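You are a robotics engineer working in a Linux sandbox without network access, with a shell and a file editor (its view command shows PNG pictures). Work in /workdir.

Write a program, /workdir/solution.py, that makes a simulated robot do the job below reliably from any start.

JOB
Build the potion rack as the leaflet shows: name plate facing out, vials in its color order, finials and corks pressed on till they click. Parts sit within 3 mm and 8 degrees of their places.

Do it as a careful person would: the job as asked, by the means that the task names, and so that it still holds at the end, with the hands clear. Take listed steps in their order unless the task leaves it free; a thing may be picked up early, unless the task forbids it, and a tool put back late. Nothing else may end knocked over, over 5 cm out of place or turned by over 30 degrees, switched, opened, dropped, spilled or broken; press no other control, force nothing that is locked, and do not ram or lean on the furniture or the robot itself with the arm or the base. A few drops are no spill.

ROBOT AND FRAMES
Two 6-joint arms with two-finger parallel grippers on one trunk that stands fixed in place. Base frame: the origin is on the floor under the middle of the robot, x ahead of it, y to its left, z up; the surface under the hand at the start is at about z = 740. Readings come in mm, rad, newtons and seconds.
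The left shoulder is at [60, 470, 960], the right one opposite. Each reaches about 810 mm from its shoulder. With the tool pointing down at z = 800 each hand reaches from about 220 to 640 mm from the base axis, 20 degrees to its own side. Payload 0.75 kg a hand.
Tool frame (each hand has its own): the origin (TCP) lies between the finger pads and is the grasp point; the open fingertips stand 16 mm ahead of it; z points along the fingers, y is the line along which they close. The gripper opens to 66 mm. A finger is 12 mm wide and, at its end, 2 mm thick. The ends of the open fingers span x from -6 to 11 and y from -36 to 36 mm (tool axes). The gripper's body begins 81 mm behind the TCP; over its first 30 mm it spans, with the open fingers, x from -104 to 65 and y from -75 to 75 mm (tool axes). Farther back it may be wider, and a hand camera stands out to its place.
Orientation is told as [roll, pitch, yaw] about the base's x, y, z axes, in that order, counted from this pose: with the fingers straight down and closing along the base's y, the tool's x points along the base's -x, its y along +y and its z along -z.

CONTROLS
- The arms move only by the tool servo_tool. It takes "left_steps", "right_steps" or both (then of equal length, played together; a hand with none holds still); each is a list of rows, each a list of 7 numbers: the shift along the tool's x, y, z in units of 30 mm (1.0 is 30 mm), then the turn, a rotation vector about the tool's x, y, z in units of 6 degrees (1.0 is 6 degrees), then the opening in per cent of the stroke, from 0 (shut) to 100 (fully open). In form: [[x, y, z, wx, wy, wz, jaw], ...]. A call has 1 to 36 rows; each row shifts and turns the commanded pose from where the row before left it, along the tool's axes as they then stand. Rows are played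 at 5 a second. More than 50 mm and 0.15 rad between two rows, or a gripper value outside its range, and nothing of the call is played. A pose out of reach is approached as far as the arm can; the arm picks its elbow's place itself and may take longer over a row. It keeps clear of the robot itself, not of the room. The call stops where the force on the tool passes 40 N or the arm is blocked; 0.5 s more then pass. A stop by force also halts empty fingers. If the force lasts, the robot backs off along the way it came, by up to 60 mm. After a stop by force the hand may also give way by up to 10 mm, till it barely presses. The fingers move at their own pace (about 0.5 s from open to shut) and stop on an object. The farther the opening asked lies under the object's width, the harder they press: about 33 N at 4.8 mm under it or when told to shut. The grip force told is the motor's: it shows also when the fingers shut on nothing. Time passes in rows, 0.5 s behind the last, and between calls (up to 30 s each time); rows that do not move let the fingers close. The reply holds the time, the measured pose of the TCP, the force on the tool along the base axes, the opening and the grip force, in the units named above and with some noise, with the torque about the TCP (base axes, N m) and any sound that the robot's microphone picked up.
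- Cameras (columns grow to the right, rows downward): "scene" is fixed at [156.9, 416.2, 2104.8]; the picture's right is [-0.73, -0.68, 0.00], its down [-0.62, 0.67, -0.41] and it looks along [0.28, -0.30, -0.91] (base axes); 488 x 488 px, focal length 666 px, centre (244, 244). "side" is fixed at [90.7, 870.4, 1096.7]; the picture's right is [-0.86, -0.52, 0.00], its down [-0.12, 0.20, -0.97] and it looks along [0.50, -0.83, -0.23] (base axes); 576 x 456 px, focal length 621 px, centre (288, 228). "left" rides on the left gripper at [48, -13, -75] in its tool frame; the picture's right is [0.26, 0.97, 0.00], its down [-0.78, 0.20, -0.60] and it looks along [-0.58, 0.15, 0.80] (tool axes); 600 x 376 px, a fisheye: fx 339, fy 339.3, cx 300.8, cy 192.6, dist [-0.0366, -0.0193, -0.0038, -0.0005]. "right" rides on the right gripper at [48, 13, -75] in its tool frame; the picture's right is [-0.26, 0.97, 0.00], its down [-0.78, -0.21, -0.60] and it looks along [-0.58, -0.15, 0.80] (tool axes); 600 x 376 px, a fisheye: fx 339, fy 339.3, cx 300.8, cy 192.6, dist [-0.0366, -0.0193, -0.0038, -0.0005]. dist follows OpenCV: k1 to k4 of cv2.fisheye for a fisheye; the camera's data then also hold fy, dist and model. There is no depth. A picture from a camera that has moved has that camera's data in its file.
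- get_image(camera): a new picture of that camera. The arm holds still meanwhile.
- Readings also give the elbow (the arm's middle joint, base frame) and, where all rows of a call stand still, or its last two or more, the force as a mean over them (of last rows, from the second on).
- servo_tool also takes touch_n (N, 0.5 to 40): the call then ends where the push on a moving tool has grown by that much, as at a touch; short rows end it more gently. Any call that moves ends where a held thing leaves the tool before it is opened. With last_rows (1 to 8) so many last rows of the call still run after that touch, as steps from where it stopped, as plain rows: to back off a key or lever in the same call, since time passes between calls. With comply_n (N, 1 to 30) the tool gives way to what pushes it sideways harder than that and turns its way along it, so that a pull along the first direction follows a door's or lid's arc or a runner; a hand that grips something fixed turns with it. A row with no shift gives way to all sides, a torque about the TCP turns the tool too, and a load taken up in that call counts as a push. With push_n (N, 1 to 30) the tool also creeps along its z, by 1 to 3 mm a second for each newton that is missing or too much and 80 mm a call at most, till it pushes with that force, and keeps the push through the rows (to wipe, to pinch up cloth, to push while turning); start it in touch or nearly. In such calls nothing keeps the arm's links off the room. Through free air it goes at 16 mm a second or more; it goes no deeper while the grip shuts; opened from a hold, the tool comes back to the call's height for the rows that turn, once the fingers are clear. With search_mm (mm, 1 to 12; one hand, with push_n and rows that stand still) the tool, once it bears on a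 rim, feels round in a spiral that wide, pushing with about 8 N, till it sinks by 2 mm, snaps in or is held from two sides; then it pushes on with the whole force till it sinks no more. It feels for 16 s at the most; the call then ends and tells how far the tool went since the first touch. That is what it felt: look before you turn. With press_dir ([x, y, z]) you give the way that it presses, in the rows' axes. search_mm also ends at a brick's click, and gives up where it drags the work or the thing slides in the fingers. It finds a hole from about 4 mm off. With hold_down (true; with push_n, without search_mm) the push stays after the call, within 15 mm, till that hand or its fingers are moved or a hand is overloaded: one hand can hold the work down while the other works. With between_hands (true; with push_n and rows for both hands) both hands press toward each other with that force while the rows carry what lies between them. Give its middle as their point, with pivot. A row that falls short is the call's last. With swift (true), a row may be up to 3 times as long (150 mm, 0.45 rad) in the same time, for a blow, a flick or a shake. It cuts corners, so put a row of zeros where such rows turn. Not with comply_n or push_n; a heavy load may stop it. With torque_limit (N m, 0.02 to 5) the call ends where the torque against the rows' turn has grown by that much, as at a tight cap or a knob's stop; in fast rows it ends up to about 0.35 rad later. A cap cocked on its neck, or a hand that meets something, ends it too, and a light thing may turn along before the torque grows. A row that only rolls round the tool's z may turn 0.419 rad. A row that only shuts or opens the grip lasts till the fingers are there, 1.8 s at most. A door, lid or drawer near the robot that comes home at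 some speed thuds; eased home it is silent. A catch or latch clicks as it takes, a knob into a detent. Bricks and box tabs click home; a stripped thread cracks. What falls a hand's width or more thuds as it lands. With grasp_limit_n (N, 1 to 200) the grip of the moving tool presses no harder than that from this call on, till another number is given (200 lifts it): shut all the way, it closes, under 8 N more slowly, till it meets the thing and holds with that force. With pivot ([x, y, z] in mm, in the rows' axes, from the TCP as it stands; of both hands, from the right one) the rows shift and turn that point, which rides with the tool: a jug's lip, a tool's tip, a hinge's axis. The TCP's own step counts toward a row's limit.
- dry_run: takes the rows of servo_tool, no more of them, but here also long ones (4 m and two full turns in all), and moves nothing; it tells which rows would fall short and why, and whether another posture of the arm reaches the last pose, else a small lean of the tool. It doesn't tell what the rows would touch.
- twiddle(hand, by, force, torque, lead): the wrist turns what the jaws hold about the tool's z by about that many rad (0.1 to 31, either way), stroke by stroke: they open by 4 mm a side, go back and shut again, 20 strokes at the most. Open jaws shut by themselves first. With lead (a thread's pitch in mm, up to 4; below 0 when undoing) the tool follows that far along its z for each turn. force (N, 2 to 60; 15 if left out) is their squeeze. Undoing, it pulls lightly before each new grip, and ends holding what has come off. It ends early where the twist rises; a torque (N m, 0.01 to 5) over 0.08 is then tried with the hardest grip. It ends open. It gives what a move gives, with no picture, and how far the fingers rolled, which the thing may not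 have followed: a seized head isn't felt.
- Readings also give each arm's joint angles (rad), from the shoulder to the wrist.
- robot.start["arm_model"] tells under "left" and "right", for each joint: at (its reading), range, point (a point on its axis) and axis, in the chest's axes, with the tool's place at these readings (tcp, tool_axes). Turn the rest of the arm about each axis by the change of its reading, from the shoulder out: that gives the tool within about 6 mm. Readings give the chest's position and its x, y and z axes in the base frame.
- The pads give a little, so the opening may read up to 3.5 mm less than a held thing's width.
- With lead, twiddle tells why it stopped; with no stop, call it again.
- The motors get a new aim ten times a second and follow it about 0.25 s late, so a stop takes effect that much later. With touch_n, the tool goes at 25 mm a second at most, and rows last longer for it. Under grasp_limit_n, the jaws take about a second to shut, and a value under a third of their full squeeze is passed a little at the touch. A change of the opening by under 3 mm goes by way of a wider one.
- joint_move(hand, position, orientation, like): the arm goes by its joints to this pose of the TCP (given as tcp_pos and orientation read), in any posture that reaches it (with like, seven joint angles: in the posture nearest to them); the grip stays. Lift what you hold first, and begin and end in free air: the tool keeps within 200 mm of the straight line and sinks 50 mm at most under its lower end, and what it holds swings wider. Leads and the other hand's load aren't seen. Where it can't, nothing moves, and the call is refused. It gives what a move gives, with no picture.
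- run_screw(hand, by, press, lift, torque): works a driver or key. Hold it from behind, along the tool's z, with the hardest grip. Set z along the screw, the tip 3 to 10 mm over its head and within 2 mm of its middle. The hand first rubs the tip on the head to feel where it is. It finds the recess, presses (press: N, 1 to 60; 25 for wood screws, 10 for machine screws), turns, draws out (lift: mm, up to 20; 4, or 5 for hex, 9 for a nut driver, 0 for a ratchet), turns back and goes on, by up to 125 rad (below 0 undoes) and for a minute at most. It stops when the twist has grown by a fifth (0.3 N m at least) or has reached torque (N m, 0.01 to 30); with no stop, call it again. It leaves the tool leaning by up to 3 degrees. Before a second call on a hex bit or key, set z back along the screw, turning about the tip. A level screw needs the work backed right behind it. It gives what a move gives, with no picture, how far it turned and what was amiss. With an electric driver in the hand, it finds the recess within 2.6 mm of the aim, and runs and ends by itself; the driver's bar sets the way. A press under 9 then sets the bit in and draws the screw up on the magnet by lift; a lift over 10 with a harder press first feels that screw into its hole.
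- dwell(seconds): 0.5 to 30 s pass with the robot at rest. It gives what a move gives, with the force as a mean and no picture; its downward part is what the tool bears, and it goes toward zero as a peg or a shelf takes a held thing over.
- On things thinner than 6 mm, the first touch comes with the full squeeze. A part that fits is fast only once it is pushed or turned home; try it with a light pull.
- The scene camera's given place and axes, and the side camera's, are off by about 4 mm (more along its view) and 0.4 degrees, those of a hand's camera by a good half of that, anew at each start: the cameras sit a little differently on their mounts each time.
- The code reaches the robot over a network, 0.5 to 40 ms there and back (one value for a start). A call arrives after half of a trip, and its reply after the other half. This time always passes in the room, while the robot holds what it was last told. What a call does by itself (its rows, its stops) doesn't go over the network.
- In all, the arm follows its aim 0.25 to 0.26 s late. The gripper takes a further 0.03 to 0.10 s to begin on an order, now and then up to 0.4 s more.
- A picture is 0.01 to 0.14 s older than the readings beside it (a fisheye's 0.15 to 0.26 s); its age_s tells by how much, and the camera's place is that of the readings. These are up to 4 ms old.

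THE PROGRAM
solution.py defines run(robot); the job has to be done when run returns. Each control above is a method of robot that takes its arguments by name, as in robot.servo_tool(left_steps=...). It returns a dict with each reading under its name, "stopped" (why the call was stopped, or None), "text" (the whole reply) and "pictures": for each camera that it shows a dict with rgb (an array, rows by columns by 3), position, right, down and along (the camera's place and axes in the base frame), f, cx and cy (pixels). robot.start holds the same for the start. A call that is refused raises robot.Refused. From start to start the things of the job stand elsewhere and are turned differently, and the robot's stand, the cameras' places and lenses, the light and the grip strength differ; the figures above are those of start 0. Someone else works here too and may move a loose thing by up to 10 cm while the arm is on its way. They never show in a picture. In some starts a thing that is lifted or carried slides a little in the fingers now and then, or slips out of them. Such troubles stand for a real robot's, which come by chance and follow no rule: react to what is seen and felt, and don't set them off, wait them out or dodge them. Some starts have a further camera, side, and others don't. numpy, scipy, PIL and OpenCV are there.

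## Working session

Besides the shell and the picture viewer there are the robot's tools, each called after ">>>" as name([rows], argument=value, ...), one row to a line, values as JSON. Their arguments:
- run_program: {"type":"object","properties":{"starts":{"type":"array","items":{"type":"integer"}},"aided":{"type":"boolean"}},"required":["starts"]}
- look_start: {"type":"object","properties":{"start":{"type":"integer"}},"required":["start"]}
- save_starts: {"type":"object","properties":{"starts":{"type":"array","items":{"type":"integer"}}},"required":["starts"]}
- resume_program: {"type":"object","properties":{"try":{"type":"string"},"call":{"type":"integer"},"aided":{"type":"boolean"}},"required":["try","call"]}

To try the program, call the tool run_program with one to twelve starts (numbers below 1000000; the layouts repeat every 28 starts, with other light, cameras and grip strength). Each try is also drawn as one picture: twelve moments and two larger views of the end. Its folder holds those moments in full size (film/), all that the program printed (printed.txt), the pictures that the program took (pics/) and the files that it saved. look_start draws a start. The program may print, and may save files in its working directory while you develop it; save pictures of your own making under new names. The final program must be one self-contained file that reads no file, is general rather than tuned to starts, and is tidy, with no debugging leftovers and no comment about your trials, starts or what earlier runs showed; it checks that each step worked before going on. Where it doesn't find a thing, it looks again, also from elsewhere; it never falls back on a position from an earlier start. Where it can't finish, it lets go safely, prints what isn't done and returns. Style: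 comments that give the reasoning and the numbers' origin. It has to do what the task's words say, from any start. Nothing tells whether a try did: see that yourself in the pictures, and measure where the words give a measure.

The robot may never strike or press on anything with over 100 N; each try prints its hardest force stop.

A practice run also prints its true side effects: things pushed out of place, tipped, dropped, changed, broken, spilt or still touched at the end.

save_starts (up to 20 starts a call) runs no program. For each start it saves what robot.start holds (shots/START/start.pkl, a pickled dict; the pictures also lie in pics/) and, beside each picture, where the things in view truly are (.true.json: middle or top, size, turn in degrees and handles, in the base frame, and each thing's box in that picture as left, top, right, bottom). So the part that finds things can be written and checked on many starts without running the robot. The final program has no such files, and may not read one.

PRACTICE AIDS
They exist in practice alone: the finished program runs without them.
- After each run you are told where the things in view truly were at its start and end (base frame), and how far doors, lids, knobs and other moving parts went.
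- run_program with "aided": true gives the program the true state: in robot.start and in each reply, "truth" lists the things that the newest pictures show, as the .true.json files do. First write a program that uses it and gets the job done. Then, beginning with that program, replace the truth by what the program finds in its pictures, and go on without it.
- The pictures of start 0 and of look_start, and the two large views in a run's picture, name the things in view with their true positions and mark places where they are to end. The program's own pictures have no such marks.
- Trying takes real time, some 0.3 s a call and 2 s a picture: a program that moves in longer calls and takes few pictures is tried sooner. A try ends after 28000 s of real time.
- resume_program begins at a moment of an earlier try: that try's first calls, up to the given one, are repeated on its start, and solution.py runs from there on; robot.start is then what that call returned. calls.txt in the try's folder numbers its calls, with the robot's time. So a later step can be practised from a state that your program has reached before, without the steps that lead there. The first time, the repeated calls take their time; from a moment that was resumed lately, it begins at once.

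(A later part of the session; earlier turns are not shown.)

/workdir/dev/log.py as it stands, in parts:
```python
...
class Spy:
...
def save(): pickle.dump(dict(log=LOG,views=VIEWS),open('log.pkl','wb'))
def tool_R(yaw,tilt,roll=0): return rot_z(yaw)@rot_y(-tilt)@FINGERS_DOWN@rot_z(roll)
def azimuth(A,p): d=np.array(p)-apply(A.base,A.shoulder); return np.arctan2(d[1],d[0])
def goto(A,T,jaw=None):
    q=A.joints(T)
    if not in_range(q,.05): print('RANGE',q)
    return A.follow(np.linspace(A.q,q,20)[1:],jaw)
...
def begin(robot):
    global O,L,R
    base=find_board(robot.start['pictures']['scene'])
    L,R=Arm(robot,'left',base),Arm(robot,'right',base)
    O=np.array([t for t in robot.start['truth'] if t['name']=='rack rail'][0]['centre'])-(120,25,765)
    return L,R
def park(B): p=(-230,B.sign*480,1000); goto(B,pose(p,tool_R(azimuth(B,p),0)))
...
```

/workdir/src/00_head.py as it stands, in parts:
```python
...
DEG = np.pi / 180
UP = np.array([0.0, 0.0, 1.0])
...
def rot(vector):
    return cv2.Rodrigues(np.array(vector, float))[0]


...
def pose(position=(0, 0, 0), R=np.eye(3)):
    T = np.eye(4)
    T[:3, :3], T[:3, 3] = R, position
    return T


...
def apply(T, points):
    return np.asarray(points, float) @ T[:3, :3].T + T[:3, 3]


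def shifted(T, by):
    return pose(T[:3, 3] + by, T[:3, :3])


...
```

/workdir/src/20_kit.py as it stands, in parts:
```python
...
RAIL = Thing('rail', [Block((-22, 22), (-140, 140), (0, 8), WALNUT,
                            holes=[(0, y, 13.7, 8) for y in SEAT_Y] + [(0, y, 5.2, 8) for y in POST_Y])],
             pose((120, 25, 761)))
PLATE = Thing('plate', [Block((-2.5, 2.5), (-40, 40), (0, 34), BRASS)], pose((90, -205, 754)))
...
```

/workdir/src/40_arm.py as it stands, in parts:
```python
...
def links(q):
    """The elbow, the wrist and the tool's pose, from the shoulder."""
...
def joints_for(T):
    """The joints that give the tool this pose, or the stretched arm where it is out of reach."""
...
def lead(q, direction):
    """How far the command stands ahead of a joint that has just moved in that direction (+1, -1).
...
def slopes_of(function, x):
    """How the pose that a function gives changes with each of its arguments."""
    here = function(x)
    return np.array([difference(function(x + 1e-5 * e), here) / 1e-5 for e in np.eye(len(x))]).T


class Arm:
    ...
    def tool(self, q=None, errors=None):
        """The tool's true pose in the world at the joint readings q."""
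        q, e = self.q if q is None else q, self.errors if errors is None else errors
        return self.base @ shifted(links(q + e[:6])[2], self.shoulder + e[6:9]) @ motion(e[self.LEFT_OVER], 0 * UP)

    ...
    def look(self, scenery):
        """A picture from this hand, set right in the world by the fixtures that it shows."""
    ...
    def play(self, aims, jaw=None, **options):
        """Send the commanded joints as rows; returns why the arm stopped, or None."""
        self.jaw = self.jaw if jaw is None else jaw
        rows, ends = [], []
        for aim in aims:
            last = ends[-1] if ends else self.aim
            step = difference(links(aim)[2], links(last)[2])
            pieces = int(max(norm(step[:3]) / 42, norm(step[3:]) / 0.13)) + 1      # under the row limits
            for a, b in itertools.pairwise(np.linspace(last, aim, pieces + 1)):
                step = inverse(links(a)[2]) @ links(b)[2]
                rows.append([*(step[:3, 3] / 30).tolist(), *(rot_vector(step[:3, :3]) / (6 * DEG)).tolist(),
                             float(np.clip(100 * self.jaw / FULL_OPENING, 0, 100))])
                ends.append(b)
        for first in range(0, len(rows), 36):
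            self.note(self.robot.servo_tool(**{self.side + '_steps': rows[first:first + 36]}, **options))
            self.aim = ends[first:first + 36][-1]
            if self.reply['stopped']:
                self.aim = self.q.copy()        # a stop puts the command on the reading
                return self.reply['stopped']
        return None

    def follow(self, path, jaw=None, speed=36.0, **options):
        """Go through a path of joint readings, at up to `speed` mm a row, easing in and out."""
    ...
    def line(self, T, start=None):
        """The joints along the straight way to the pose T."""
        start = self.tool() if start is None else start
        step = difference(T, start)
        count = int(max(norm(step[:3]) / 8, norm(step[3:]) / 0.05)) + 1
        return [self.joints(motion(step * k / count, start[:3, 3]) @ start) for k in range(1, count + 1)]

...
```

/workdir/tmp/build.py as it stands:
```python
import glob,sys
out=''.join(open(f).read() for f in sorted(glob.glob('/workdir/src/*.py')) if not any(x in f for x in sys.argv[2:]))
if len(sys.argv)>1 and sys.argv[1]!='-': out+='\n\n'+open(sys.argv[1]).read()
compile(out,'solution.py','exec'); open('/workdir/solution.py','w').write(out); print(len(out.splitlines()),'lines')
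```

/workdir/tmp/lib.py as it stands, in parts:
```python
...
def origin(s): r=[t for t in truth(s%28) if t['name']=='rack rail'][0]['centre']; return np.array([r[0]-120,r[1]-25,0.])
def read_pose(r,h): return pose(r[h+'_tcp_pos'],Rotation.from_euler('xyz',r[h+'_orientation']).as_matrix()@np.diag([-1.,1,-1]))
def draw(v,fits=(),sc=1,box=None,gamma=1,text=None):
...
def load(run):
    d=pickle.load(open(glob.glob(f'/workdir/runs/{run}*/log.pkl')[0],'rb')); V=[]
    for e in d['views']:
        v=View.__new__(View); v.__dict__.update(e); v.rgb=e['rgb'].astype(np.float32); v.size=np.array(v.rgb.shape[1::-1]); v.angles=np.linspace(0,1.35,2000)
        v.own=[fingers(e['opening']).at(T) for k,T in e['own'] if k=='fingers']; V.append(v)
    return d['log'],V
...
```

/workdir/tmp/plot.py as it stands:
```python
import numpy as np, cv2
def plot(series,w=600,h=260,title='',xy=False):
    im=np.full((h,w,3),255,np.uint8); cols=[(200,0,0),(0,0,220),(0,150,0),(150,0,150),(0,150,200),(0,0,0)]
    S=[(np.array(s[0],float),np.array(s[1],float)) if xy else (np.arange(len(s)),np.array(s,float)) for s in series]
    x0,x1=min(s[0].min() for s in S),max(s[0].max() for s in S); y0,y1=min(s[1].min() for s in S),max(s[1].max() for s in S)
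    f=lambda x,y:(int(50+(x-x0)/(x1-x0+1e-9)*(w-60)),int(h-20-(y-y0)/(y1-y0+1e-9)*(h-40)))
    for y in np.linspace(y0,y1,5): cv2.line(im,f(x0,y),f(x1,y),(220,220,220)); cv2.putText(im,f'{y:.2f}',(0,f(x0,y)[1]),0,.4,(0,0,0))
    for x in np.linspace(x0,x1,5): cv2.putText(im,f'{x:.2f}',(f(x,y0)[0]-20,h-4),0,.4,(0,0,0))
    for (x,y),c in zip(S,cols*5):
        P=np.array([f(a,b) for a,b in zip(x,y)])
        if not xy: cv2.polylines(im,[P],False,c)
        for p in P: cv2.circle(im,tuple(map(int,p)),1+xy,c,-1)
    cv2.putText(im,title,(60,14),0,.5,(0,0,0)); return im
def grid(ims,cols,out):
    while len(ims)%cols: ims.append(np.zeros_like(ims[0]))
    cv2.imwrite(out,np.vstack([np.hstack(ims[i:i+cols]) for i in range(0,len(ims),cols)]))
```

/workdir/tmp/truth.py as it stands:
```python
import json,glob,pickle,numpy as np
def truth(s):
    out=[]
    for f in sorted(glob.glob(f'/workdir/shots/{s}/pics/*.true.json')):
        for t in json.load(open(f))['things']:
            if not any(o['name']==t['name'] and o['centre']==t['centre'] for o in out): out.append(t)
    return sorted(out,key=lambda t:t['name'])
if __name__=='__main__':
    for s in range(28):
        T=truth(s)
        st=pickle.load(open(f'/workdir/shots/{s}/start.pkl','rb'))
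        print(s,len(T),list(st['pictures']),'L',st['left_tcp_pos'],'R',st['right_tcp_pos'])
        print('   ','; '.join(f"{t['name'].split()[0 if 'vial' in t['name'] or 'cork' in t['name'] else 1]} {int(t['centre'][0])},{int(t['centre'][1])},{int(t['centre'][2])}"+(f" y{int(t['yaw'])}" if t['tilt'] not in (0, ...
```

View /workdir/tmp/a.png

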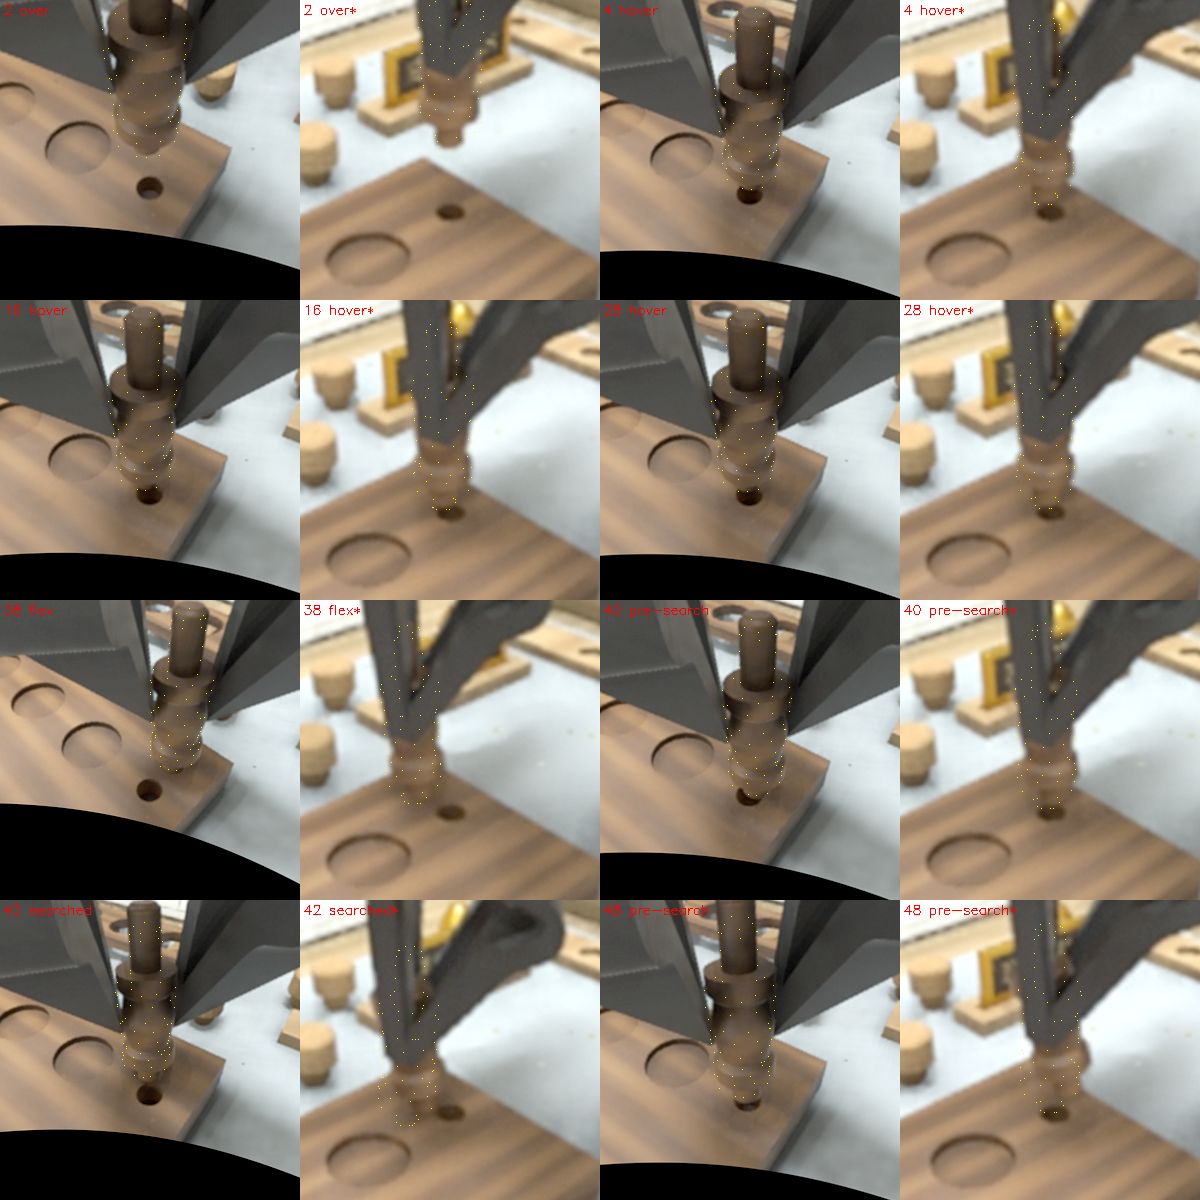

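View /workdir/tmp/b.png

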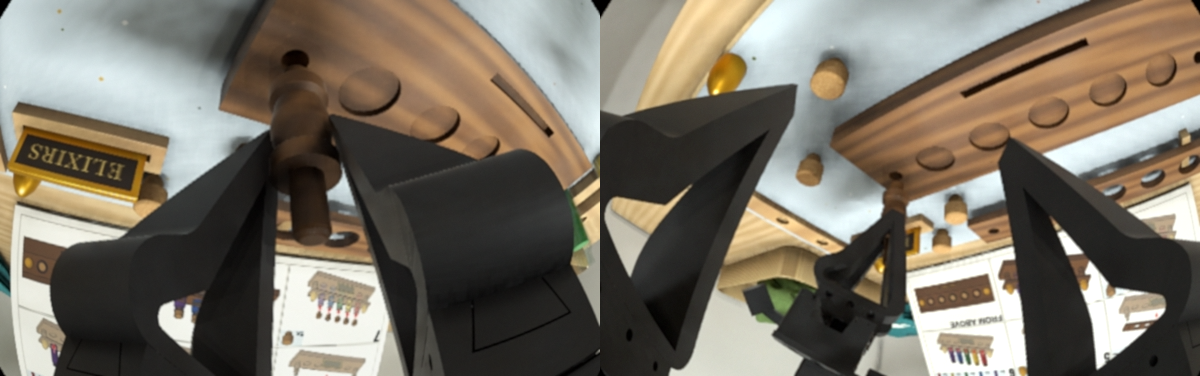

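```bash
cd /workdir; export OMP_NUM_THREADS=1
cat > dev/e5.py <<'E'
exec(open('/workdir/dev/log.py').read())
def run(robot):
    robot=Spy(robot); t0=time.time()
    L,R=begin(robot); D={}
    try:
      park(R); A=L
      p=(-30,60,900); goto(A,pose(p,tool_R(azimuth(A,p),20*DEG))); A.look([RAIL,PLATE])
      c=A.aim.copy(); c=A.q+lead(A.q,0); m=np.array([.5,0,1,1,1,1])*DEG
      def rec(tag,aims): A.play(aims); D.setdefault(tag,[]).append((np.array(aims),A.q.copy(),A.reply['left_mean force'] if 'left_mean force' in A.reply else A.reply['left_ft_force'],A.reply['left_moment'],A.tool()))
      for k in range(16):
          a=c+m*(0 if k<6 else (k-5)*.04); rec('again',[a-m*1.3,a-m*1.3,a,a])
      for k in range(14):
          a=c+m*(0 if k<5 else (k-4)*.04); rec('again1',[a-m*1.6,a,a])
      for k in range(14):
          a=c+m*(0 if k<5 else (k-4)*.04); rec('dither',[a-m*1.4,a+m*1.1,a-m*.8,a+m*.6,a-m*.4,a+m*.2,a])
      for amp in(.4,.5,.6,.7,.8,.9,1,1.2):
          for s in(1,1,-1,-1):
              a=A.q+lead(A.q,0); a[1]=A.aim[1]; rec('pulse',[a+m*amp*s,a,a])
      for p,tilt,dy in(((-90,70,751),40,0),((-90,70,751),0,0),((-90,70,751),30,1.3)):
          Rm=tool_R(azimuth(A,p)+dy,tilt*DEG); T=pose(p,Rm)@pose((-8 if tilt else -3,0,-16))
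          goto(A,shifted(T,UP*140),0); A.look([RAIL,PLATE]); A.follow(A.line(shifted(T,UP*4)),speed=20); A.follow(A.line(shifted(T,-UP*1)),speed=4)
          q0=A.q.copy(); J=slopes_of(lambda q:A.tool(q)@pose((5,0,16)),q0)[:3]; K=np.array([200,157,200,40,40,14])*1000.; rad=np.array([np.cos(q0[0]),np.sin(q0[0]),0]); tan=np.cross(UP,rad)
          for F in(-UP*2,-UP*8,-UP*16,-UP*24,-UP*24+rad*6,-UP*24-rad*6,-UP*24+tan*6,-UP*24-tan*6,-UP*24,-UP*12,-UP*2):
              a=q0+lead(q0,np.sign(J.T@F))+J.T@F/K; rec(f'press{tilt}',[(A.aim+a)/2,a,a,a,a]); 
          A.follow(A.line(shifted(T,UP*140)),speed=20)
    finally:
        pickle.dump(D,open('d.pkl','wb')); save(); print('calls',robot.n,'real',robot.real,time.time()-t0,'sim',L.reply['t'],R.reply['t'])
E
python3 tmp/build.py dev/e5.py
```

```text
797 lines
```

>>> run_program(starts=[4,22], aided=true)

```text
start 4: the program ran to its end; ended at 194 s after 128 calls; force stops 17, the hardest at 56 N; side effects: none; picture: runs/010_start4/film.png
truly, at the start (base frame, mm): name plate middle [570.0, -170.0, 771.0], turned -90.0 degrees; rack rail middle [600.0, 60.0, 765.0], turned -90.0 degrees; turned post middle [361.0, -24.0, 784.0], turned 49.0 degrees; turned post middle [699.0, 314.0, 773.0], turned 104.0 degrees; red vial middle [541.0, 237.0, 795.0], turned -102.0 degrees; yellow vial middle [415.0, 215.0, 795.0], turned -16.0 degrees; green vial middle [476.0, 206.0, 795.0], turned -70.0 degrees; blue vial middle [311.0, 370.0, 784.0], turned 80.0 degrees; purple vial middle [297.0, 291.0, 784.0], turned -54.0 degrees; acorn finial middle [607.0, -212.0, 766.0], turned 101.0 degrees; acorn finial middle [338.0, -118.0, 766.0], turned 61.0 degrees; cork stopper middle [387.0, -62.0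, 763.0], turned -7.0 degrees; cork stopper middle [440.0, -144.0, 763.0], turned 118.0 degrees; cork stopper middle [552.0, -77.0, 763.0], turned 6.0 degrees; cork stopper middle [395.0, -177.0, 763.0], turned 12.0 degrees; cork stopper middle [600.0, -122.0, 763.0], turned 117.0 degrees
truly, at the end (base frame, mm): name plate middle [570.0, -170.0, 771.0], turned -90.0 degrees; rack rail middle [600.0, 60.0, 765.0], turned -90.0 degrees; turned post middle [361.0, -24.0, 784.0], turned 49.0 degrees; turned post middle [699.0, 314.0, 773.0], turned 104.0 degrees; red vial middle [541.0, 237.0, 795.0], turned -102.0 degrees; yellow vial middle [415.0, 215.0, 795.0], turned -14.0 degrees; green vial middle [476.0, 206.0, 795.0], turned -70.0 degrees; blue vial middle [311.0, 370.0, 784.0], turned 80.0 degrees; purple vial middle [297.0, 291.0, 784.0], turned -54.0 degrees; acorn finial middle [607.0, -212.0, 766.0], turned 101.0 degrees; acorn finial middle [338.0, -118.0, 766.0], turned 61.0 degrees; cork stopper middle [387.0, -62.0, 763.0], turned -7.0 degrees; cork stopper middle [440.0, -144.0, 763.0], turned 118.0 degrees; cork stopper middle [552.0, -77.0, 763.0], turned 6.0 degrees; cork stopper middle [395.0, -177.0, 763.0], turned 12.0 degrees; cork stopper middle [600.0, -122.0, 763.0], turned 117.0 degrees
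calls 128 real 186.88429617881775 188.06536412239075 sim 193.6 3.1

start 22: the program ran to its end; ended at 194 s after 127 calls; force stops 16, the hardest at 52 N; side effects: none; picture: runs/010_start22/film.png
truly, at the start (base frame, mm): name plate middle [570.0, -220.0, 771.0], turned -90.0 degrees; rack rail middle [600.0, 10.0, 765.0], turned -90.0 degrees; turned post middle [300.0, 71.0, 773.0], turned -113.0 degrees; turned post middle [681.0, 235.0, 773.0], turned 77.0 degrees; red vial middle [489.0, 359.0, 784.0], turned 107.0 degrees; yellow vial middle [367.0, 229.0, 795.0], turned -143.0 degrees; green vial middle [558.0, 221.0, 795.0], turned 140.0 degrees; blue vial middle [366.0, 162.0, 795.0], turned -19.0 degrees; purple vial middle [297.0, 211.0, 784.0], turned -103.0 degrees; acorn finial middle [299.0, -295.0, 755.0], turned 59.0 degrees; acorn finial middle [621.0, -264.0, 766.0], turned 163.0 degrees; cork stopper middle [430.0, -187.0, 763.0], turned -21.0 degrees; cork stopper middle [388.0, -386.0, 752.0], turned -111.0 degrees; cork stopper middle [364.0, -344.0, 763.0], turned -110.0 degrees; cork stopper middle [390.0, -119.0, 763.0], turned -28.0 degrees; cork stopper middle [543.0, -108.0, 763.0], turned -110.0 degrees
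truly, at the end (base frame, mm): name plate middle [570.0, -220.0, 771.0], turned -90.0 degrees; rack rail middle [600.0, 10.0, 765.0], turned -90.0 degrees; turned post middle [300.0, 71.0, 773.0], turned -113.0 degrees; turned post middle [681.0, 235.0, 773.0], turned 77.0 degrees; red vial middle [489.0, 359.0, 784.0], turned 107.0 degrees; yellow vial middle [367.0, 229.0, 795.0], turned -143.0 degrees; green vial middle [558.0, 221.0, 795.0], turned 140.0 degrees; blue vial middle [366.0, 162.0, 795.0], turned -19.0 degrees; purple vial middle [297.0, 211.0, 784.0], turned -103.0 degrees; acorn finial middle [299.0, -295.0, 755.0], turned 59.0 degrees; acorn finial middle [621.0, -264.0, 766.0], turned 163.0 degrees; cork stopper middle [430.0, -187.0, 763.0], turned -21.0 degrees; cork stopper middle [388.0, -386.0, 752.0], turned -111.0 degrees; cork stopper middle [364.0, -344.0, 763.0], turned -110.0 degrees; cork stopper middle [390.0, -119.0, 763.0], turned -29.0 degrees; cork stopper middle [543.0, -108.0, 763.0], turned -110.0 degrees
calls 127 real 170.13393688201904 171.30938816070557 sim 193.9 3.5
```

```bash
cd /workdir; ls -la --time-style=full-iso runs/01[01]*/ | grep -E "runs|printed|calls|d.pkl"
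```

```text
runs/010_start22/:
-rw-r--r--  1 agent agent    2733 1970-01-01 00:00:00.000000000 +0000 calls.txt
-rw-r--r--  1 agent agent   59090 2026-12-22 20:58:12.546240584 +0000 d.pkl
-rw-r--r--  1 agent agent      67 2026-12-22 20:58:12.547170573 +0000 printed.txt
runs/010_start4/:
-rw-r--r--  1 agent agent    2753 1970-01-01 00:00:00.000000000 +0000 calls.txt
-rw-r--r--  1 agent agent   59090 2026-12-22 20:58:29.167101995 +0000 d.pkl
-rw-r--r--  1 agent agent      67 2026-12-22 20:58:29.167563074 +0000 printed.txt
```

```bash
cd /workdir; export OMP_NUM_THREADS=1; cat > tmp/t14.py <<'E'
exec(open('/workdir/tmp/lib.py').read())
for s in (4,22):
    D=pickle.load(open(f'runs/010_start{s}/d.pkl','rb'))
    for tag in('again','again1','dither'):
        E=np.array([(a[-1]-q)/DEG for a,q,*_ in D[tag]]); print(s,tag,'mean',E[1:].mean(0),'sd same aim',E[1:5].std(0),'sd all',E[1:].std(0))
    if s==4:
        for tag in ('again',):
            print(np.array([(q-D[tag][0][1])/DEG for a,q,*_ in D[tag]]).T)
    P=D['pulse']; Q=np.array([D['dither'][-1][1]]+[p[1] for p in P]); print((np.diff(Q,axis=0)/DEG).T[[0,2,3,4,5]])
    for tag in('press40','press0','press30'):
        print(tag)
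        for a,q,F,M,T in D[tag][:5 if s==4 else 3]: print('  lead',(a[-1]-q)/DEG,'F',F,'tip',apply(T,(5,0,16)))
log=pickle.load(open('runs/010_start4/log.pkl','rb'))['log']
print([(e['n'],e['r']['stopped']) for e in log if e['r'].get('stopped')][:3])
E
python3 tmp/t14.py
```

```text
4 again mean [ 0.03 -0.42  0.37  0.38  0.12 -0.11] sd same aim [0.15 0.02 0.05 0.25 0.06 0.49] sd all [0.13 0.06 0.19 0.24 0.12 0.31]
4 again1 mean [ 0.04 -0.26  0.14  0.39  0.32 -0.03] sd same aim [0.04 0.02 0.27 0.17 0.22 0.09] sd all [0.08 0.02 0.31 0.18 0.28 0.19]
4 dither mean [ 0.01 -0.21  0.11  0.19 -0.16 -0.14] sd same aim [0.04 0.01 0.11 0.11 0.18 0.15] sd all [0.11 0.04 0.2  0.12 0.2  0.15]
[[ 0.    0.11  0.07 -0.23  0.17 -0.09 -0.09  0.07 -0.11 -0.04 -0.06 -0.1   0.05  0.32  0.14  0.11]
 [ 0.   -0.02 -0.02  0.01  0.01 -0.03 -0.08 -0.07 -0.1  -0.06 -0.05 -0.06 -0.09 -0.12 -0.16 -0.18]
 [ 0.   -0.   -0.08  0.02  0.05  0.02  0.17  0.59 -0.02  0.31  0.28  0.27  0.26  0.47  0.92  0.58]
 [ 0.   -0.05 -0.09  0.44 -0.23  0.09  0.1   0.02  0.38  0.63  0.61  0.66  0.54  0.11  0.29  0.73]
 [ 0.    0.03 -0.13 -0.04 -0.   -0.1  -0.1  -0.12 -0.11 -0.14  0.16  0.19  0.4   0.12  0.05  0.17]
 [ 0.    0.14  0.23 -0.88  0.31 -0.25 -0.26 -0.06 -0.24 -0.29 -0.08 -0.37 -0.04  0.49  0.32  0.21]]
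[[-0.    0.02 -0.09  0.01  0.02 -0.01 -0.06 -0.14 -0.04  0.04  0.05 -0.08  0.05  0.08 -0.06 -0.04  0.11  0.08 -0.09 -0.09 -0.02  0.24 -0.06 -0.19  0.05 -0.01 -0.07 -0.09  0.08 -0.04 -0.22 -0.11]
 [ 0.25  0.05 -0.06 -0.09  0.02  0.21  0.01  0.11  0.11 -0.   -0.03 -0.16  0.23  0.03 -0.01 -0.01  0.23  0.37  0.01  0.06 -0.05  0.35 -0.01 -0.24  0.1   0.16 -0.09 -0.24  0.23 -0.05 -0.02 -0.33]
 [ 0.11 -0.16 -0.07 -0.34 -0.21 -0.05  0.01 -0.1  -0.21  0.05 -0.54 -0.14  0.16 -0.23 -0.18 -0.24 -0.14 -0.03 -0.45 -0.35  0.16 -0.22 -0.34 -0.18  0.06  0.19 -0.28 -0.14 -0.01 -0.03 -0.28 -0.35]
 [-0.02  0.11  0.24  0.16  0.27  0.14  0.12 -0.16  0.38  0.1  -0.13  0.03 -0.02  0.21 -0.1  -0.41  0.26  0.21 -0.57 -0.23  0.59  0.27 -0.37 -0.21  0.63  0.14 -0.37 -0.16  0.    0.47 -0.19 -0.03]
 [ 0.03  0.12 -0.31 -0.04  0.1  -0.2  -0.4  -0.23  0.25 -0.16  0.39 -0.1   0.06  0.33  0.01  0.01  0.24  0.09  0.11 -0.02 -0.15  0.3   0.12 -0.16 -0.03 -0.25 -0.25 -0.1   0.19 -0.1  -0.25 -0.15]]
press40
  lead [-0.15  0.65  0.59  0.47 -0.65  0.1 ] F [-1.36, 0.95, 4.5] tip [-83.88  71.85 752.91]
  lead [-0.09  1.75  1.28  0.87 -1.26 -0.4 ] F [-1.27, 0.22, 15.38] tip [-83.83  71.81 752.82]
  lead [-0.05  3.21  2.    1.1  -2.58 -0.65] F [2.28, -3.21, 26.57] tip [-83.92  71.77 752.82]
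  lead [ 0.2   4.76  2.89  1.17 -3.35 -0.68] F [1.78, -4.17, 40.4] tip [-85.17  70.66 753.22]
  lead [ 0.14  4.24  2.11  0.52 -2.26 -0.59] F [-1.23, -0.26, 37.44] tip [-84.74  70.61 753.11]
press0
  lead [ 0.15  0.64  0.64  0.02 -0.17  0.32] F [-1.98, 1.41, 9.79] tip [-91.23  70.47 749.81]
  lead [ 0.09  1.76  0.96  0.16 -0.05  0.18] F [-3.94, 4.0, 18.93] tip [-91.06  70.44 749.79]
  lead [ 0.07  3.18  1.52  0.17 -0.09  0.16] F [-1.45, 1.69, 33.62] tip [-90.96  70.54 749.69]
  lead [ 0.1   4.59  2.16  0.17 -0.32  0.2 ] F [-2.9, 2.5, 2.4] tip [-91.26  70.48 749.88]
  lead [ 0.29  4.25  1.26 -0.27 -1.83  0.6 ] F [-5.36, 6.85, 42.83] tip [-91.13  70.37 749.88]
press30
  lead [ 0.14  0.59  0.64 -0.59 -0.28  0.19] F [-1.55, 0.6, 8.03] tip [-85.57  70.23 752.55]
  lead [ 0.09  1.69  1.01 -1.16 -0.47 -0.02] F [-4.23, 4.07, 19.75] tip [-85.5   70.23 752.54]
  lead [ 0.    3.06  1.71 -1.72 -0.95 -0.45] F [-4.71, 6.79, 30.96] tip [-85.43  70.22 752.4 ]
  lead [ 0.03  4.51  2.25 -2.61 -1.38 -0.44] F [-2.4, 1.7, 3.2] tip [-85.62  70.12 752.6 ]
  lead [-0.42  4.28  1.18 -2.17 -2.38 -0.61] F [-0.7, 0.4, 2.7] tip [-85.23  69.84 752.69]
22 again mean [ 0.06 -0.6   0.87  0.56 -0.22 -0.19] sd same aim [0.07 0.02 0.17 0.11 0.29 0.11] sd all [0.09 0.04 0.19 0.14 0.21 0.13]
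22 again1 mean [ 0.15 -0.56  1.09  0.49 -0.36 -0.14] sd same aim [0.08 0.01 0.03 0.22 0.1  0.23] sd all [0.11 0.04 0.31 0.17 0.27 0.18]
22 dither mean [-0.11 -0.48  0.41  0.42 -0.51 -0.42] sd same aim [0.1  0.02 0.14 0.1  0.15 0.08] sd all [0.08 0.05 0.28 0.13 0.18 0.12]
[[ 0.03  0.11 -0.01  0.01  0.06  0.09 -0.03  0.02  0.18  0.01  0.04 -0.02  0.18  0.15  0.01 -0.    0.21  0.18 -0.03  0.04  0.27  0.26 -0.04 -0.02  0.23  0.21 -0.09 -0.06  0.22  0.23 -0.09 -0.03]
 [ 0.4  -0.06 -0.06 -0.08  0.09 -0.19 -0.08 -0.48 -0.12 -0.17 -0.32 -0.49 -0.04 -0.03 -0.01 -0.26 -0.01  0.26 -0.13 -0.24  0.04  0.2  -0.26 -0.15  0.06  0.11 -0.43 -0.16  0.4  -0.02 -0.02  0.03]
 [-0.14 -0.43 -0.66 -0.62 -0.67 -0.1  -0.54 -0.23 -0.28 -0.43 -0.53 -0.61 -0.32 -0.34 -0.61 -0.58 -0.35 -0.25 -0.41 -0.59 -0.45 -0.25 -0.27 -0.43 -0.32 -0.17 -0.28 -0.28  0.07 -0.37 -0.5  -0.53]
 [ 0.27  0.16  0.02  0.34  0.53  0.6   0.39  0.36  0.82  0.82  0.08  0.33  0.56  0.35 -0.02  0.22  0.74  0.51  0.28  0.21  0.59  0.45 -0.03 -0.14  0.42  0.18  0.16  0.25  0.57  0.47 -0.33 -0.16]
 [ 0.27  0.62  0.47  0.35  0.75  0.39  0.52  0.02  0.5   0.47  0.41  0.32  0.3   0.29  0.54  0.26  0.53  0.8   0.14  0.29  0.52  0.88 -0.2  -0.02  0.43  0.38 -0.1   0.03  0.22  0.43  0.19  0.18]]
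press40
  lead [-0.14  0.84  0.53 -1.76 -0.82  1.38] F [-0.63, 0.73, 7.28] tip [-86.39  66.41 755.22]
  lead [-0.16  2.01  1.18 -3.11 -1.72  2.78] F [-0.96, 0.18, 17.21] tip [-86.45  66.41 755.11]
  lead [-0.08  3.55  2.24 -4.35 -2.46  4.23] F [0.25, -1.08, 30.8] tip [-86.79  66.23 754.69]
press0
  lead [-0.12  0.58  0.67 -0.15 -0.15 -0.22] F [-1.63, 2.28, 7.72] tip [-92.39  71.4  750.45]
  lead [-0.17  1.55  1.49 -0.04 -0.61 -0.19] F [-0.22, 1.35, 20.18] tip [-92.25  71.46 750.44]
  lead [-0.2   3.09  2.11 -0.04 -0.69 -0.22] F [-3.51, 5.02, 32.05] tip [-92.05  71.56 750.44]
press30
  lead [-0.11  0.58  0.7  -0.27 -0.18  0.13] F [-1.21, 2.35, 6.73] tip [-85.73  69.69 751.8 ]
  lead [-0.07  1.71  1.13 -1.16 -0.4  -0.19] F [-1.24, 2.57, 18.23] tip [-85.63  69.72 751.81]
  lead [-0.1   3.28  1.61 -2.18 -0.55 -0.05] F [-1.51, 1.77, 34.6] tip [-85.53  69.88 751.61]
[(88, 'stopped in row 4 (left hand): the force on the tool passed its limit at 46 N (the readings are from after the stop); the commanded pose is now the measured one'), (89, 'stopped in row 5 (left hand): the force on the tool passed its limit at 40 N (the readings are from after the stop); the commanded pose is now the measured one'), (90, 'stopped in row 5 (left hand): the force on the tool passed its limit at 55 N (the readings are from after the stop); the commanded pose is now the measured one')]
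```

```bash
cd /workdir; export OMP_NUM_THREADS=1; cat > tmp/t15.py <<'E'
exec(open('/workdir/tmp/lib.py').read())
SH={'left':np.array([60,470,960.]),'right':np.array([60,-470,960.])}
def Q(r,h): return joints_for(shifted(read_pose(r,h),-SH[h]))
Z=[];S=[]
for run in('006','007','009'):
    log,_=load(run); last=None
    for e in log:
        if e['name']!='servo_tool': continue
        h=[k for k in e['args'] if k.endswith('_steps')][0][:-6]; rows=np.array(e['args'][h+'_steps'])
        if last is not None and len(e['args'])==1 and len(rows)<=2:
            q0=Q(last,h); T=links(q0)[2]
            for r in rows: T=T@pose(r[:3]*30,rot(r[3:6]*6*DEG))
            da=(joints_for(T)-q0)/DEG; dq=(Q(e['r'],h)-q0)/DEG
            (Z if abs(rows[:,:6]).max()<1e-6 else S).append((run,e['n'],da,dq,np.subtract(e['r'][h+'_tcp_pos'],last[h+'_tcp_pos'])))
        last=e['r']
for z in Z[:12]: print('zero',z[0],z[1],z[3],z[4])
for z in [s for s in S if s[0]=='009'][:42]: print(z[1],np.where(abs(z[2])<.01,0,z[2]),'->',z[3])
A=np.array([s[2] for s in S]);B=np.array([s[3] for s in S]); print([np.std(B[abs(A[:,j])<.02,j]).round(3) for j in range(6)])
E
python3 tmp/t15.py
```

```text
zero 007 24 [-0.    0.04 -0.17  0.    0.13 -0.01] [ 0.1 -0.2  0.5]
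zero 007 44 [ 0.01 -0.04  0.43 -0.   -0.67  0.06] [ 0.4 -0.3 -1.8]
zero 007 45 [-0.02  0.32 -0.69  0.06  0.72  0.04] [-0.1  0.2  0.3]
zero 007 57 [-0.01 -0.02  0.01  0.07  0.01 -0.05] [0.  0.1 0.1]
zero 007 77 [ 0.04  0.39 -0.04 -0.03  0.05  0.05] [-0.5  0.6 -2.8]
zero 007 78 [-0.02 -0.    0.08  0.2  -0.3  -0.11] [ 0.7  0.1 -0.4]
zero 007 87 [-0.08  0.    0.18  0.16 -0.17 -0.19] [-0.2 -0.6 -0.7]
zero 007 107 [ 0.03  0.17  0.29 -0.06 -0.35  0.17] [-0.9 -1.  -2.5]
zero 007 108 [-0.01 -0.01  0.08  0.15 -0.06 -0.11] [-0.4  0.  -0.2]
zero 007 119 [ 0.03 -0.1  -0.    0.07 -0.01 -0.01] [0.  0.6 0.8]
zero 007 139 [-0.02  0.08  0.22 -0.06 -0.64 -0.12] [ 0.6  0.  -1.5]
zero 007 140 [ 0.03  0.3   0.03 -0.07  0.37  0.03] [-1.9 -1.5 -2.4]
19 [ 0.    0.    0.    0.93  0.58 -0.66] -> [ 0.1  -0.    0.11  0.12 -0.11  0.21]
28 [ 0.    0.    0.   -0.3  -0.4   0.71] -> [ 0.06  0.11 -0.03 -0.68 -0.17  0.99]
29 [ 0.   -1.83 -0.02  0.   -0.13 -0.92] -> [ 0.01 -0.1  -0.02 -0.02 -0.37 -0.59]
30 [0. 0. 0. 0. 0. 0.] -> [ 0.01 -0.07  0.07  0.03 -0.12 -0.07]
31 [ 0.    0.    0.   -0.31  0.    1.23] -> [-0.04 -0.14 -0.04 -0.29 -0.27  1.02]
32 [ 0.    0.    0.    0.5   0.46 -0.82] -> [ 0.01 -0.02 -0.02 -0.05  0.68 -0.2 ]
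33 [ 0.    0.    0.    0.12 -0.33 -0.1 ] -> [-0.01 -0.02 -0.01  0.72  0.03 -0.44]
34 [ 0.    0.    0.   -0.42 -0.12  0.  ] -> [ 0.03 -0.09  0.09 -0.52 -0.22 -0.08]
39 [ 0.    0.31  0.   -0.55  1.03  0.64] -> [-0.04  0.44 -0.02 -0.65  1.15  0.88]
40 [ 0.   -1.8   0.    0.47 -0.55 -0.52] -> [ 0.01 -0.31 -0.05  0.66 -0.7  -0.94]
41 [ 0.    0.    0.   -0.4   0.37  0.45] -> [-0.01 -0.03 -0.01 -0.51  0.01  0.86]
42 [0. 0. 0. 0. 0. 0.] -> [ 0.   -0.08  0.12  0.01 -0.15 -0.01]
43 [0.   0.   0.   0.   0.12 0.  ] -> [ 0.01 -0.04  0.1  -0.05 -0.18 -0.02]
44 [0.   0.   0.   0.   0.14 0.  ] -> [-0.04  0.01 -0.11  0.09  0.96 -0.11]
45 [ 0.    1.78  0.02  0.   -0.33  0.35] -> [ 0.04  0.04 -0.08 -0.15 -0.21  0.57]
46 [ 0.    0.04  0.    0.   -0.12  0.  ] -> [ 0.01  0.17  0.12  0.01 -0.13 -0.  ]
51 [0.   0.   0.   0.   0.87 0.74] -> [-0.01 -0.04  0.39 -0.11  0.31  0.63]
52 [ 0.    0.    0.    0.4  -0.79 -1.13] -> [ 0.01  0.17 -0.14  0.21  0.11 -0.57]
53 [ 0.   -1.64 -0.02  0.   -0.16  0.  ] -> [-0.03 -0.12  0.06  0.2  -0.86 -0.18]
54 [ 0.    0.    0.    0.    0.22 -0.47] -> [ 0.05 -0.24  0.44 -0.14 -0.3  -0.24]
59 [ 0.   -1.95  0.02  0.74 -0.62 -0.02] -> [ 0.17 -0.25  0.01 -0.02 -0.38  0.69]
60 [ 0.   0.   0.  -0.9  0.   0. ] -> [-0.02 -0.05 -0.1  -0.59 -0.12 -0.23]
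61 [0.   0.   0.   0.38 0.4  0.  ] -> [ 0.02 -0.09  0.09  0.61  0.33 -0.16]
62 [ 0.    0.    0.   -0.34  0.    0.  ] -> [-0.02  0.   -0.06 -0.14  0.12  0.04]
63 [ 0.    1.83  0.    0.   -0.4  -0.96] -> [ 0.06  0.15  0.03 -0.31 -0.38 -0.75]
64 [0.   0.   0.   0.   0.4  1.14] -> [-0.07  0.13 -0.01  0.04  0.23  0.99]
65 [0.   0.   0.   0.   0.   0.89] -> [-0.    0.02  0.05  0.41  0.03  0.07]
66 [ 0.   -1.91  0.01 -0.1  -0.52 -0.01] -> [ 0.24 -0.25  0.07 -0.86 -0.49  1.06]
71 [ 0.    0.    0.   -0.61  0.    0.89] -> [-0.03  0.01  0.   -0.5  -0.02  0.51]
72 [0.   0.   0.   0.   0.   0.55] -> [-0.03  0.08 -0.31 -0.3   0.25  1.07]
73 [ 0.    0.    0.    0.52  0.54 -1.46] -> [ 0.05  0.   -0.09  0.46  0.19 -1.21]
74 [ 0.    0.    0.    0.    0.17 -0.48] -> [-0.01 -0.01  0.08  0.08  0.25 -0.54]
75 [ 0.    0.    0.    0.   -0.53 -0.29] -> [ 0.02  0.05 -0.13 -0.13  0.1  -0.48]
80 [ 0.    0.    0.   -0.17  0.    0.22] -> [-0.11  0.09  0.16 -0.02 -0.2   0.06]
81 [0.   0.   0.   0.   0.   0.36] -> [-0.01  0.15 -0.18 -0.38  0.18  0.65]
82 [ 0.   -1.85  0.02  0.75  0.   -1.15] -> [ 0.02 -0.34  0.21  0.74 -0.13 -0.81]
83 [ 0.    0.    0.   -0.38 -0.51  0.59] -> [ 0.    0.02 -0.06 -0.14 -0.26  0.36]
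84 [ 0.    0.    0.    0.    0.   -1.17] -> [-0.01  0.   -0.04 -0.29 -0.04 -0.66]
85 [0.   0.   0.   0.38 0.48 1.06] -> [-0.02 -0.07  0.02  0.41  0.38  0.34]
86 [ 0.    0.    0.    0.   -0.4  -1.26] -> [ 0.11 -0.05  0.07 -0.38 -0.22 -0.44]
87 [0.   1.77 0.01 0.01 0.   0.  ] -> [ 0.01  0.08  0.03  0.41 -0.37 -0.69]
92 [ 0.    0.    0.    0.    0.   -1.14] -> [ 0.06  0.01  0.01  0.05  0.14 -0.95]
[np.float64(0.055), np.float64(0.086), np.float64(0.137), np.float64(0.195), np.float64(0.227), np.float64(0.308)]
```

```bash
cd /workdir; export OMP_NUM_THREADS=1; cat > tmp/t16.py <<'E'
exec(open('/workdir/tmp/lib.py').read())
np.set_printoptions(precision=3)
SH={'left':np.array([60,470,960.]),'right':np.array([60,-470,960.])}
def Q(r,h): return joints_for(shifted(read_pose(r,h),-SH[h]))
log,_=load('009'); M=[e for e in log if e['name']=='servo_tool']
for e in M[30:38]: r=e['r']; print(r['left_tcp_pos'],r['left_orientation'],r['left_joint angles'])
for e in M:
    if 28<=e['n']<=46: r=e['r']; print(e['n'],r['right_tcp_pos'],r['right_orientation'],r['right_joint angles'],(Q(r,'right')-np.array(r['right_joint angles'])[[0,1,3,4,5,6]])/DEG)
for h,m in(('right',1),('left',-1)):
    d=np.array([(Q(e['r'],h)-np.array(e['r'][h+'_joint angles'])[[0,1,3,4,5,6]]*[m,1,1,m,1,m])/DEG for e in M]); print(h,d.mean(0),d.std(0))
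    d=np.array([links(np.array(e['r'][h+'_joint angles'])[[0,1,3,4,5,6]]*[m,1,1,m,1,m])[2][:3,3]+SH[h]-e['r'][h+'_tcp_pos'] for e in M]); print(d.mean(0),d.std(0))
E
python3 tmp/t16.py
```

```text
[383.1, 14.2, 867.1] [-0.072, -0.313, -0.817] [0.942, 0.604, 0.0, 1.363, 0.042, 0.855, 0.091]
[383.1, 14.2, 867.1] [-0.072, -0.313, -0.817] [0.942, 0.604, 0.0, 1.363, 0.042, 0.855, 0.091]
[383.1, 14.2, 867.1] [-0.072, -0.313, -0.817] [0.942, 0.606, 0.0, 1.363, 0.042, 0.855, 0.091]
[383.2, 14.1, 867.0] [-0.072, -0.313, -0.817] [0.942, 0.606, 0.0, 1.363, 0.042, 0.855, 0.091]
[383.2, 14.1, 867.0] [-0.072, -0.313, -0.817] [0.942, 0.606, 0.0, 1.363, 0.042, 0.855, 0.091]
[383.2, 14.0, 866.9] [-0.072, -0.313, -0.817] [0.942, 0.606, 0.0, 1.363, 0.042, 0.855, 0.091]
[383.3, 14.0, 866.8] [-0.072, -0.313, -0.817] [0.942, 0.606, 0.0, 1.363, 0.042, 0.855, 0.091]
[383.3, 14.0, 866.8] [-0.072, -0.313, -0.817] [0.942, 0.606, 0.0, 1.363, 0.042, 0.855, 0.091]
28 [481.8, -90.2, 818.8] [0.051, -0.34, 0.69] [0.719, 0.696, 0.0, 1.379, 0.063, 0.726, -0.021] [-0.031 -0.053  0.101 -0.025 -0.029  0.058]
29 [483.0, -89.2, 820.3] [0.047, -0.349, 0.701] [0.719, 0.695, 0.0, 1.379, 0.063, 0.721, -0.033] [-0.025 -0.092  0.082 -0.043 -0.114  0.152]
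30 [483.0, -89.0, 820.7] [0.047, -0.351, 0.702] [0.719, 0.695, 0.0, 1.377, 0.063, 0.721, -0.033] [-0.015 -0.16   0.267 -0.013 -0.229  0.08 ]
31 [484.8, -88.9, 822.6] [0.049, -0.358, 0.686] [0.719, 0.691, 0.0, 1.379, 0.056, 0.716, -0.014] [-0.056 -0.069  0.113  0.103 -0.208  0.014]
32 [483.2, -90.2, 822.1] [0.047, -0.347, 0.691] [0.719, 0.691, 0.0, 1.379, 0.058, 0.726, -0.019] [-0.049 -0.089  0.09  -0.058 -0.097  0.105]
33 [482.2, -89.0, 822.4] [0.056, -0.347, 0.689] [0.717, 0.691, 0.0, 1.379, 0.068, 0.726, -0.024] [ 0.055 -0.109  0.082  0.092 -0.064 -0.051]
34 [483.1, -89.5, 822.9] [0.047, -0.351, 0.698] [0.717, 0.689, 0.0, 1.379, 0.059, 0.724, -0.028] [ 0.081 -0.08   0.176  0.09  -0.172  0.095]
37 [482.3, -90.3, 815.9] [0.047, -0.34, 0.7] [0.717, 0.703, 0.0, 1.377, 0.061, 0.721, -0.03] [ 0.052 -0.102  0.168  0.068 -0.02   0.008]
38 [484.7, -86.6, 824.1] [0.054, -0.351, 0.702] [0.717, 0.696, 0.0, 1.361, 0.073, 0.735, -0.04] [ 0.019 -0.027  0.1   -0.008 -0.12   0.013]
39 [482.2, -91.0, 818.4] [0.049, -0.323, 0.695] [0.717, 0.705, 0.0, 1.36, 0.061, 0.754, -0.026] [-0.016 -0.1    0.138  0.034 -0.061  0.094]
40 [483.7, -87.6, 822.6] [0.054, -0.342, 0.703] [0.717, 0.698, 0.0, 1.36, 0.072, 0.742, -0.04] [-0.002 -0.005  0.09   0.064 -0.071 -0.047]
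41 [484.6, -88.5, 822.9] [0.051, -0.342, 0.694] [0.717, 0.698, 0.0, 1.36, 0.065, 0.742, -0.028] [-0.01  -0.036  0.077 -0.044 -0.064  0.12 ]
42 [484.6, -88.5, 823.2] [0.051, -0.344, 0.694] [0.717, 0.698, 0.0, 1.36, 0.065, 0.742, -0.028] [-0.009 -0.12   0.2   -0.038 -0.217  0.109]
43 [484.7, -88.5, 823.2] [0.05, -0.346, 0.695] [0.717, 0.698, 0.0, 1.361, 0.065, 0.738, -0.028] [-0.001 -0.16   0.246 -0.089 -0.165  0.093]
44 [482.8, -90.2, 822.6] [0.051, -0.331, 0.696] [0.717, 0.696, 0.0, 1.361, 0.063, 0.752, -0.028] [-0.041 -0.032  0.137  0.116 -0.007 -0.019]
45 [483.6, -89.5, 822.9] [0.052, -0.335, 0.688] [0.717, 0.696, 0.0, 1.361, 0.063, 0.749, -0.019] [-0.002  0.009  0.055 -0.032 -0.048  0.034]
46 [483.0, -89.9, 820.6] [0.052, -0.332, 0.688] [0.717, 0.7, 0.0, 1.361, 0.063, 0.749, -0.019] [ 0.006 -0.046  0.178 -0.021 -0.174  0.03 ]
right [-0.002 -0.103  0.134  0.008 -0.096  0.043] [0.035 0.043 0.063 0.071 0.071 0.081]
[ 0.151  0.157 -0.334] [0.296 0.254 0.423]
left [-0.023 -0.117  0.218 -0.02  -0.112  0.022] [0.025 0.048 0.069 0.046 0.07  0.044]
[ 0.592 -0.309  0.072] [0.17  0.305 0.409]
```

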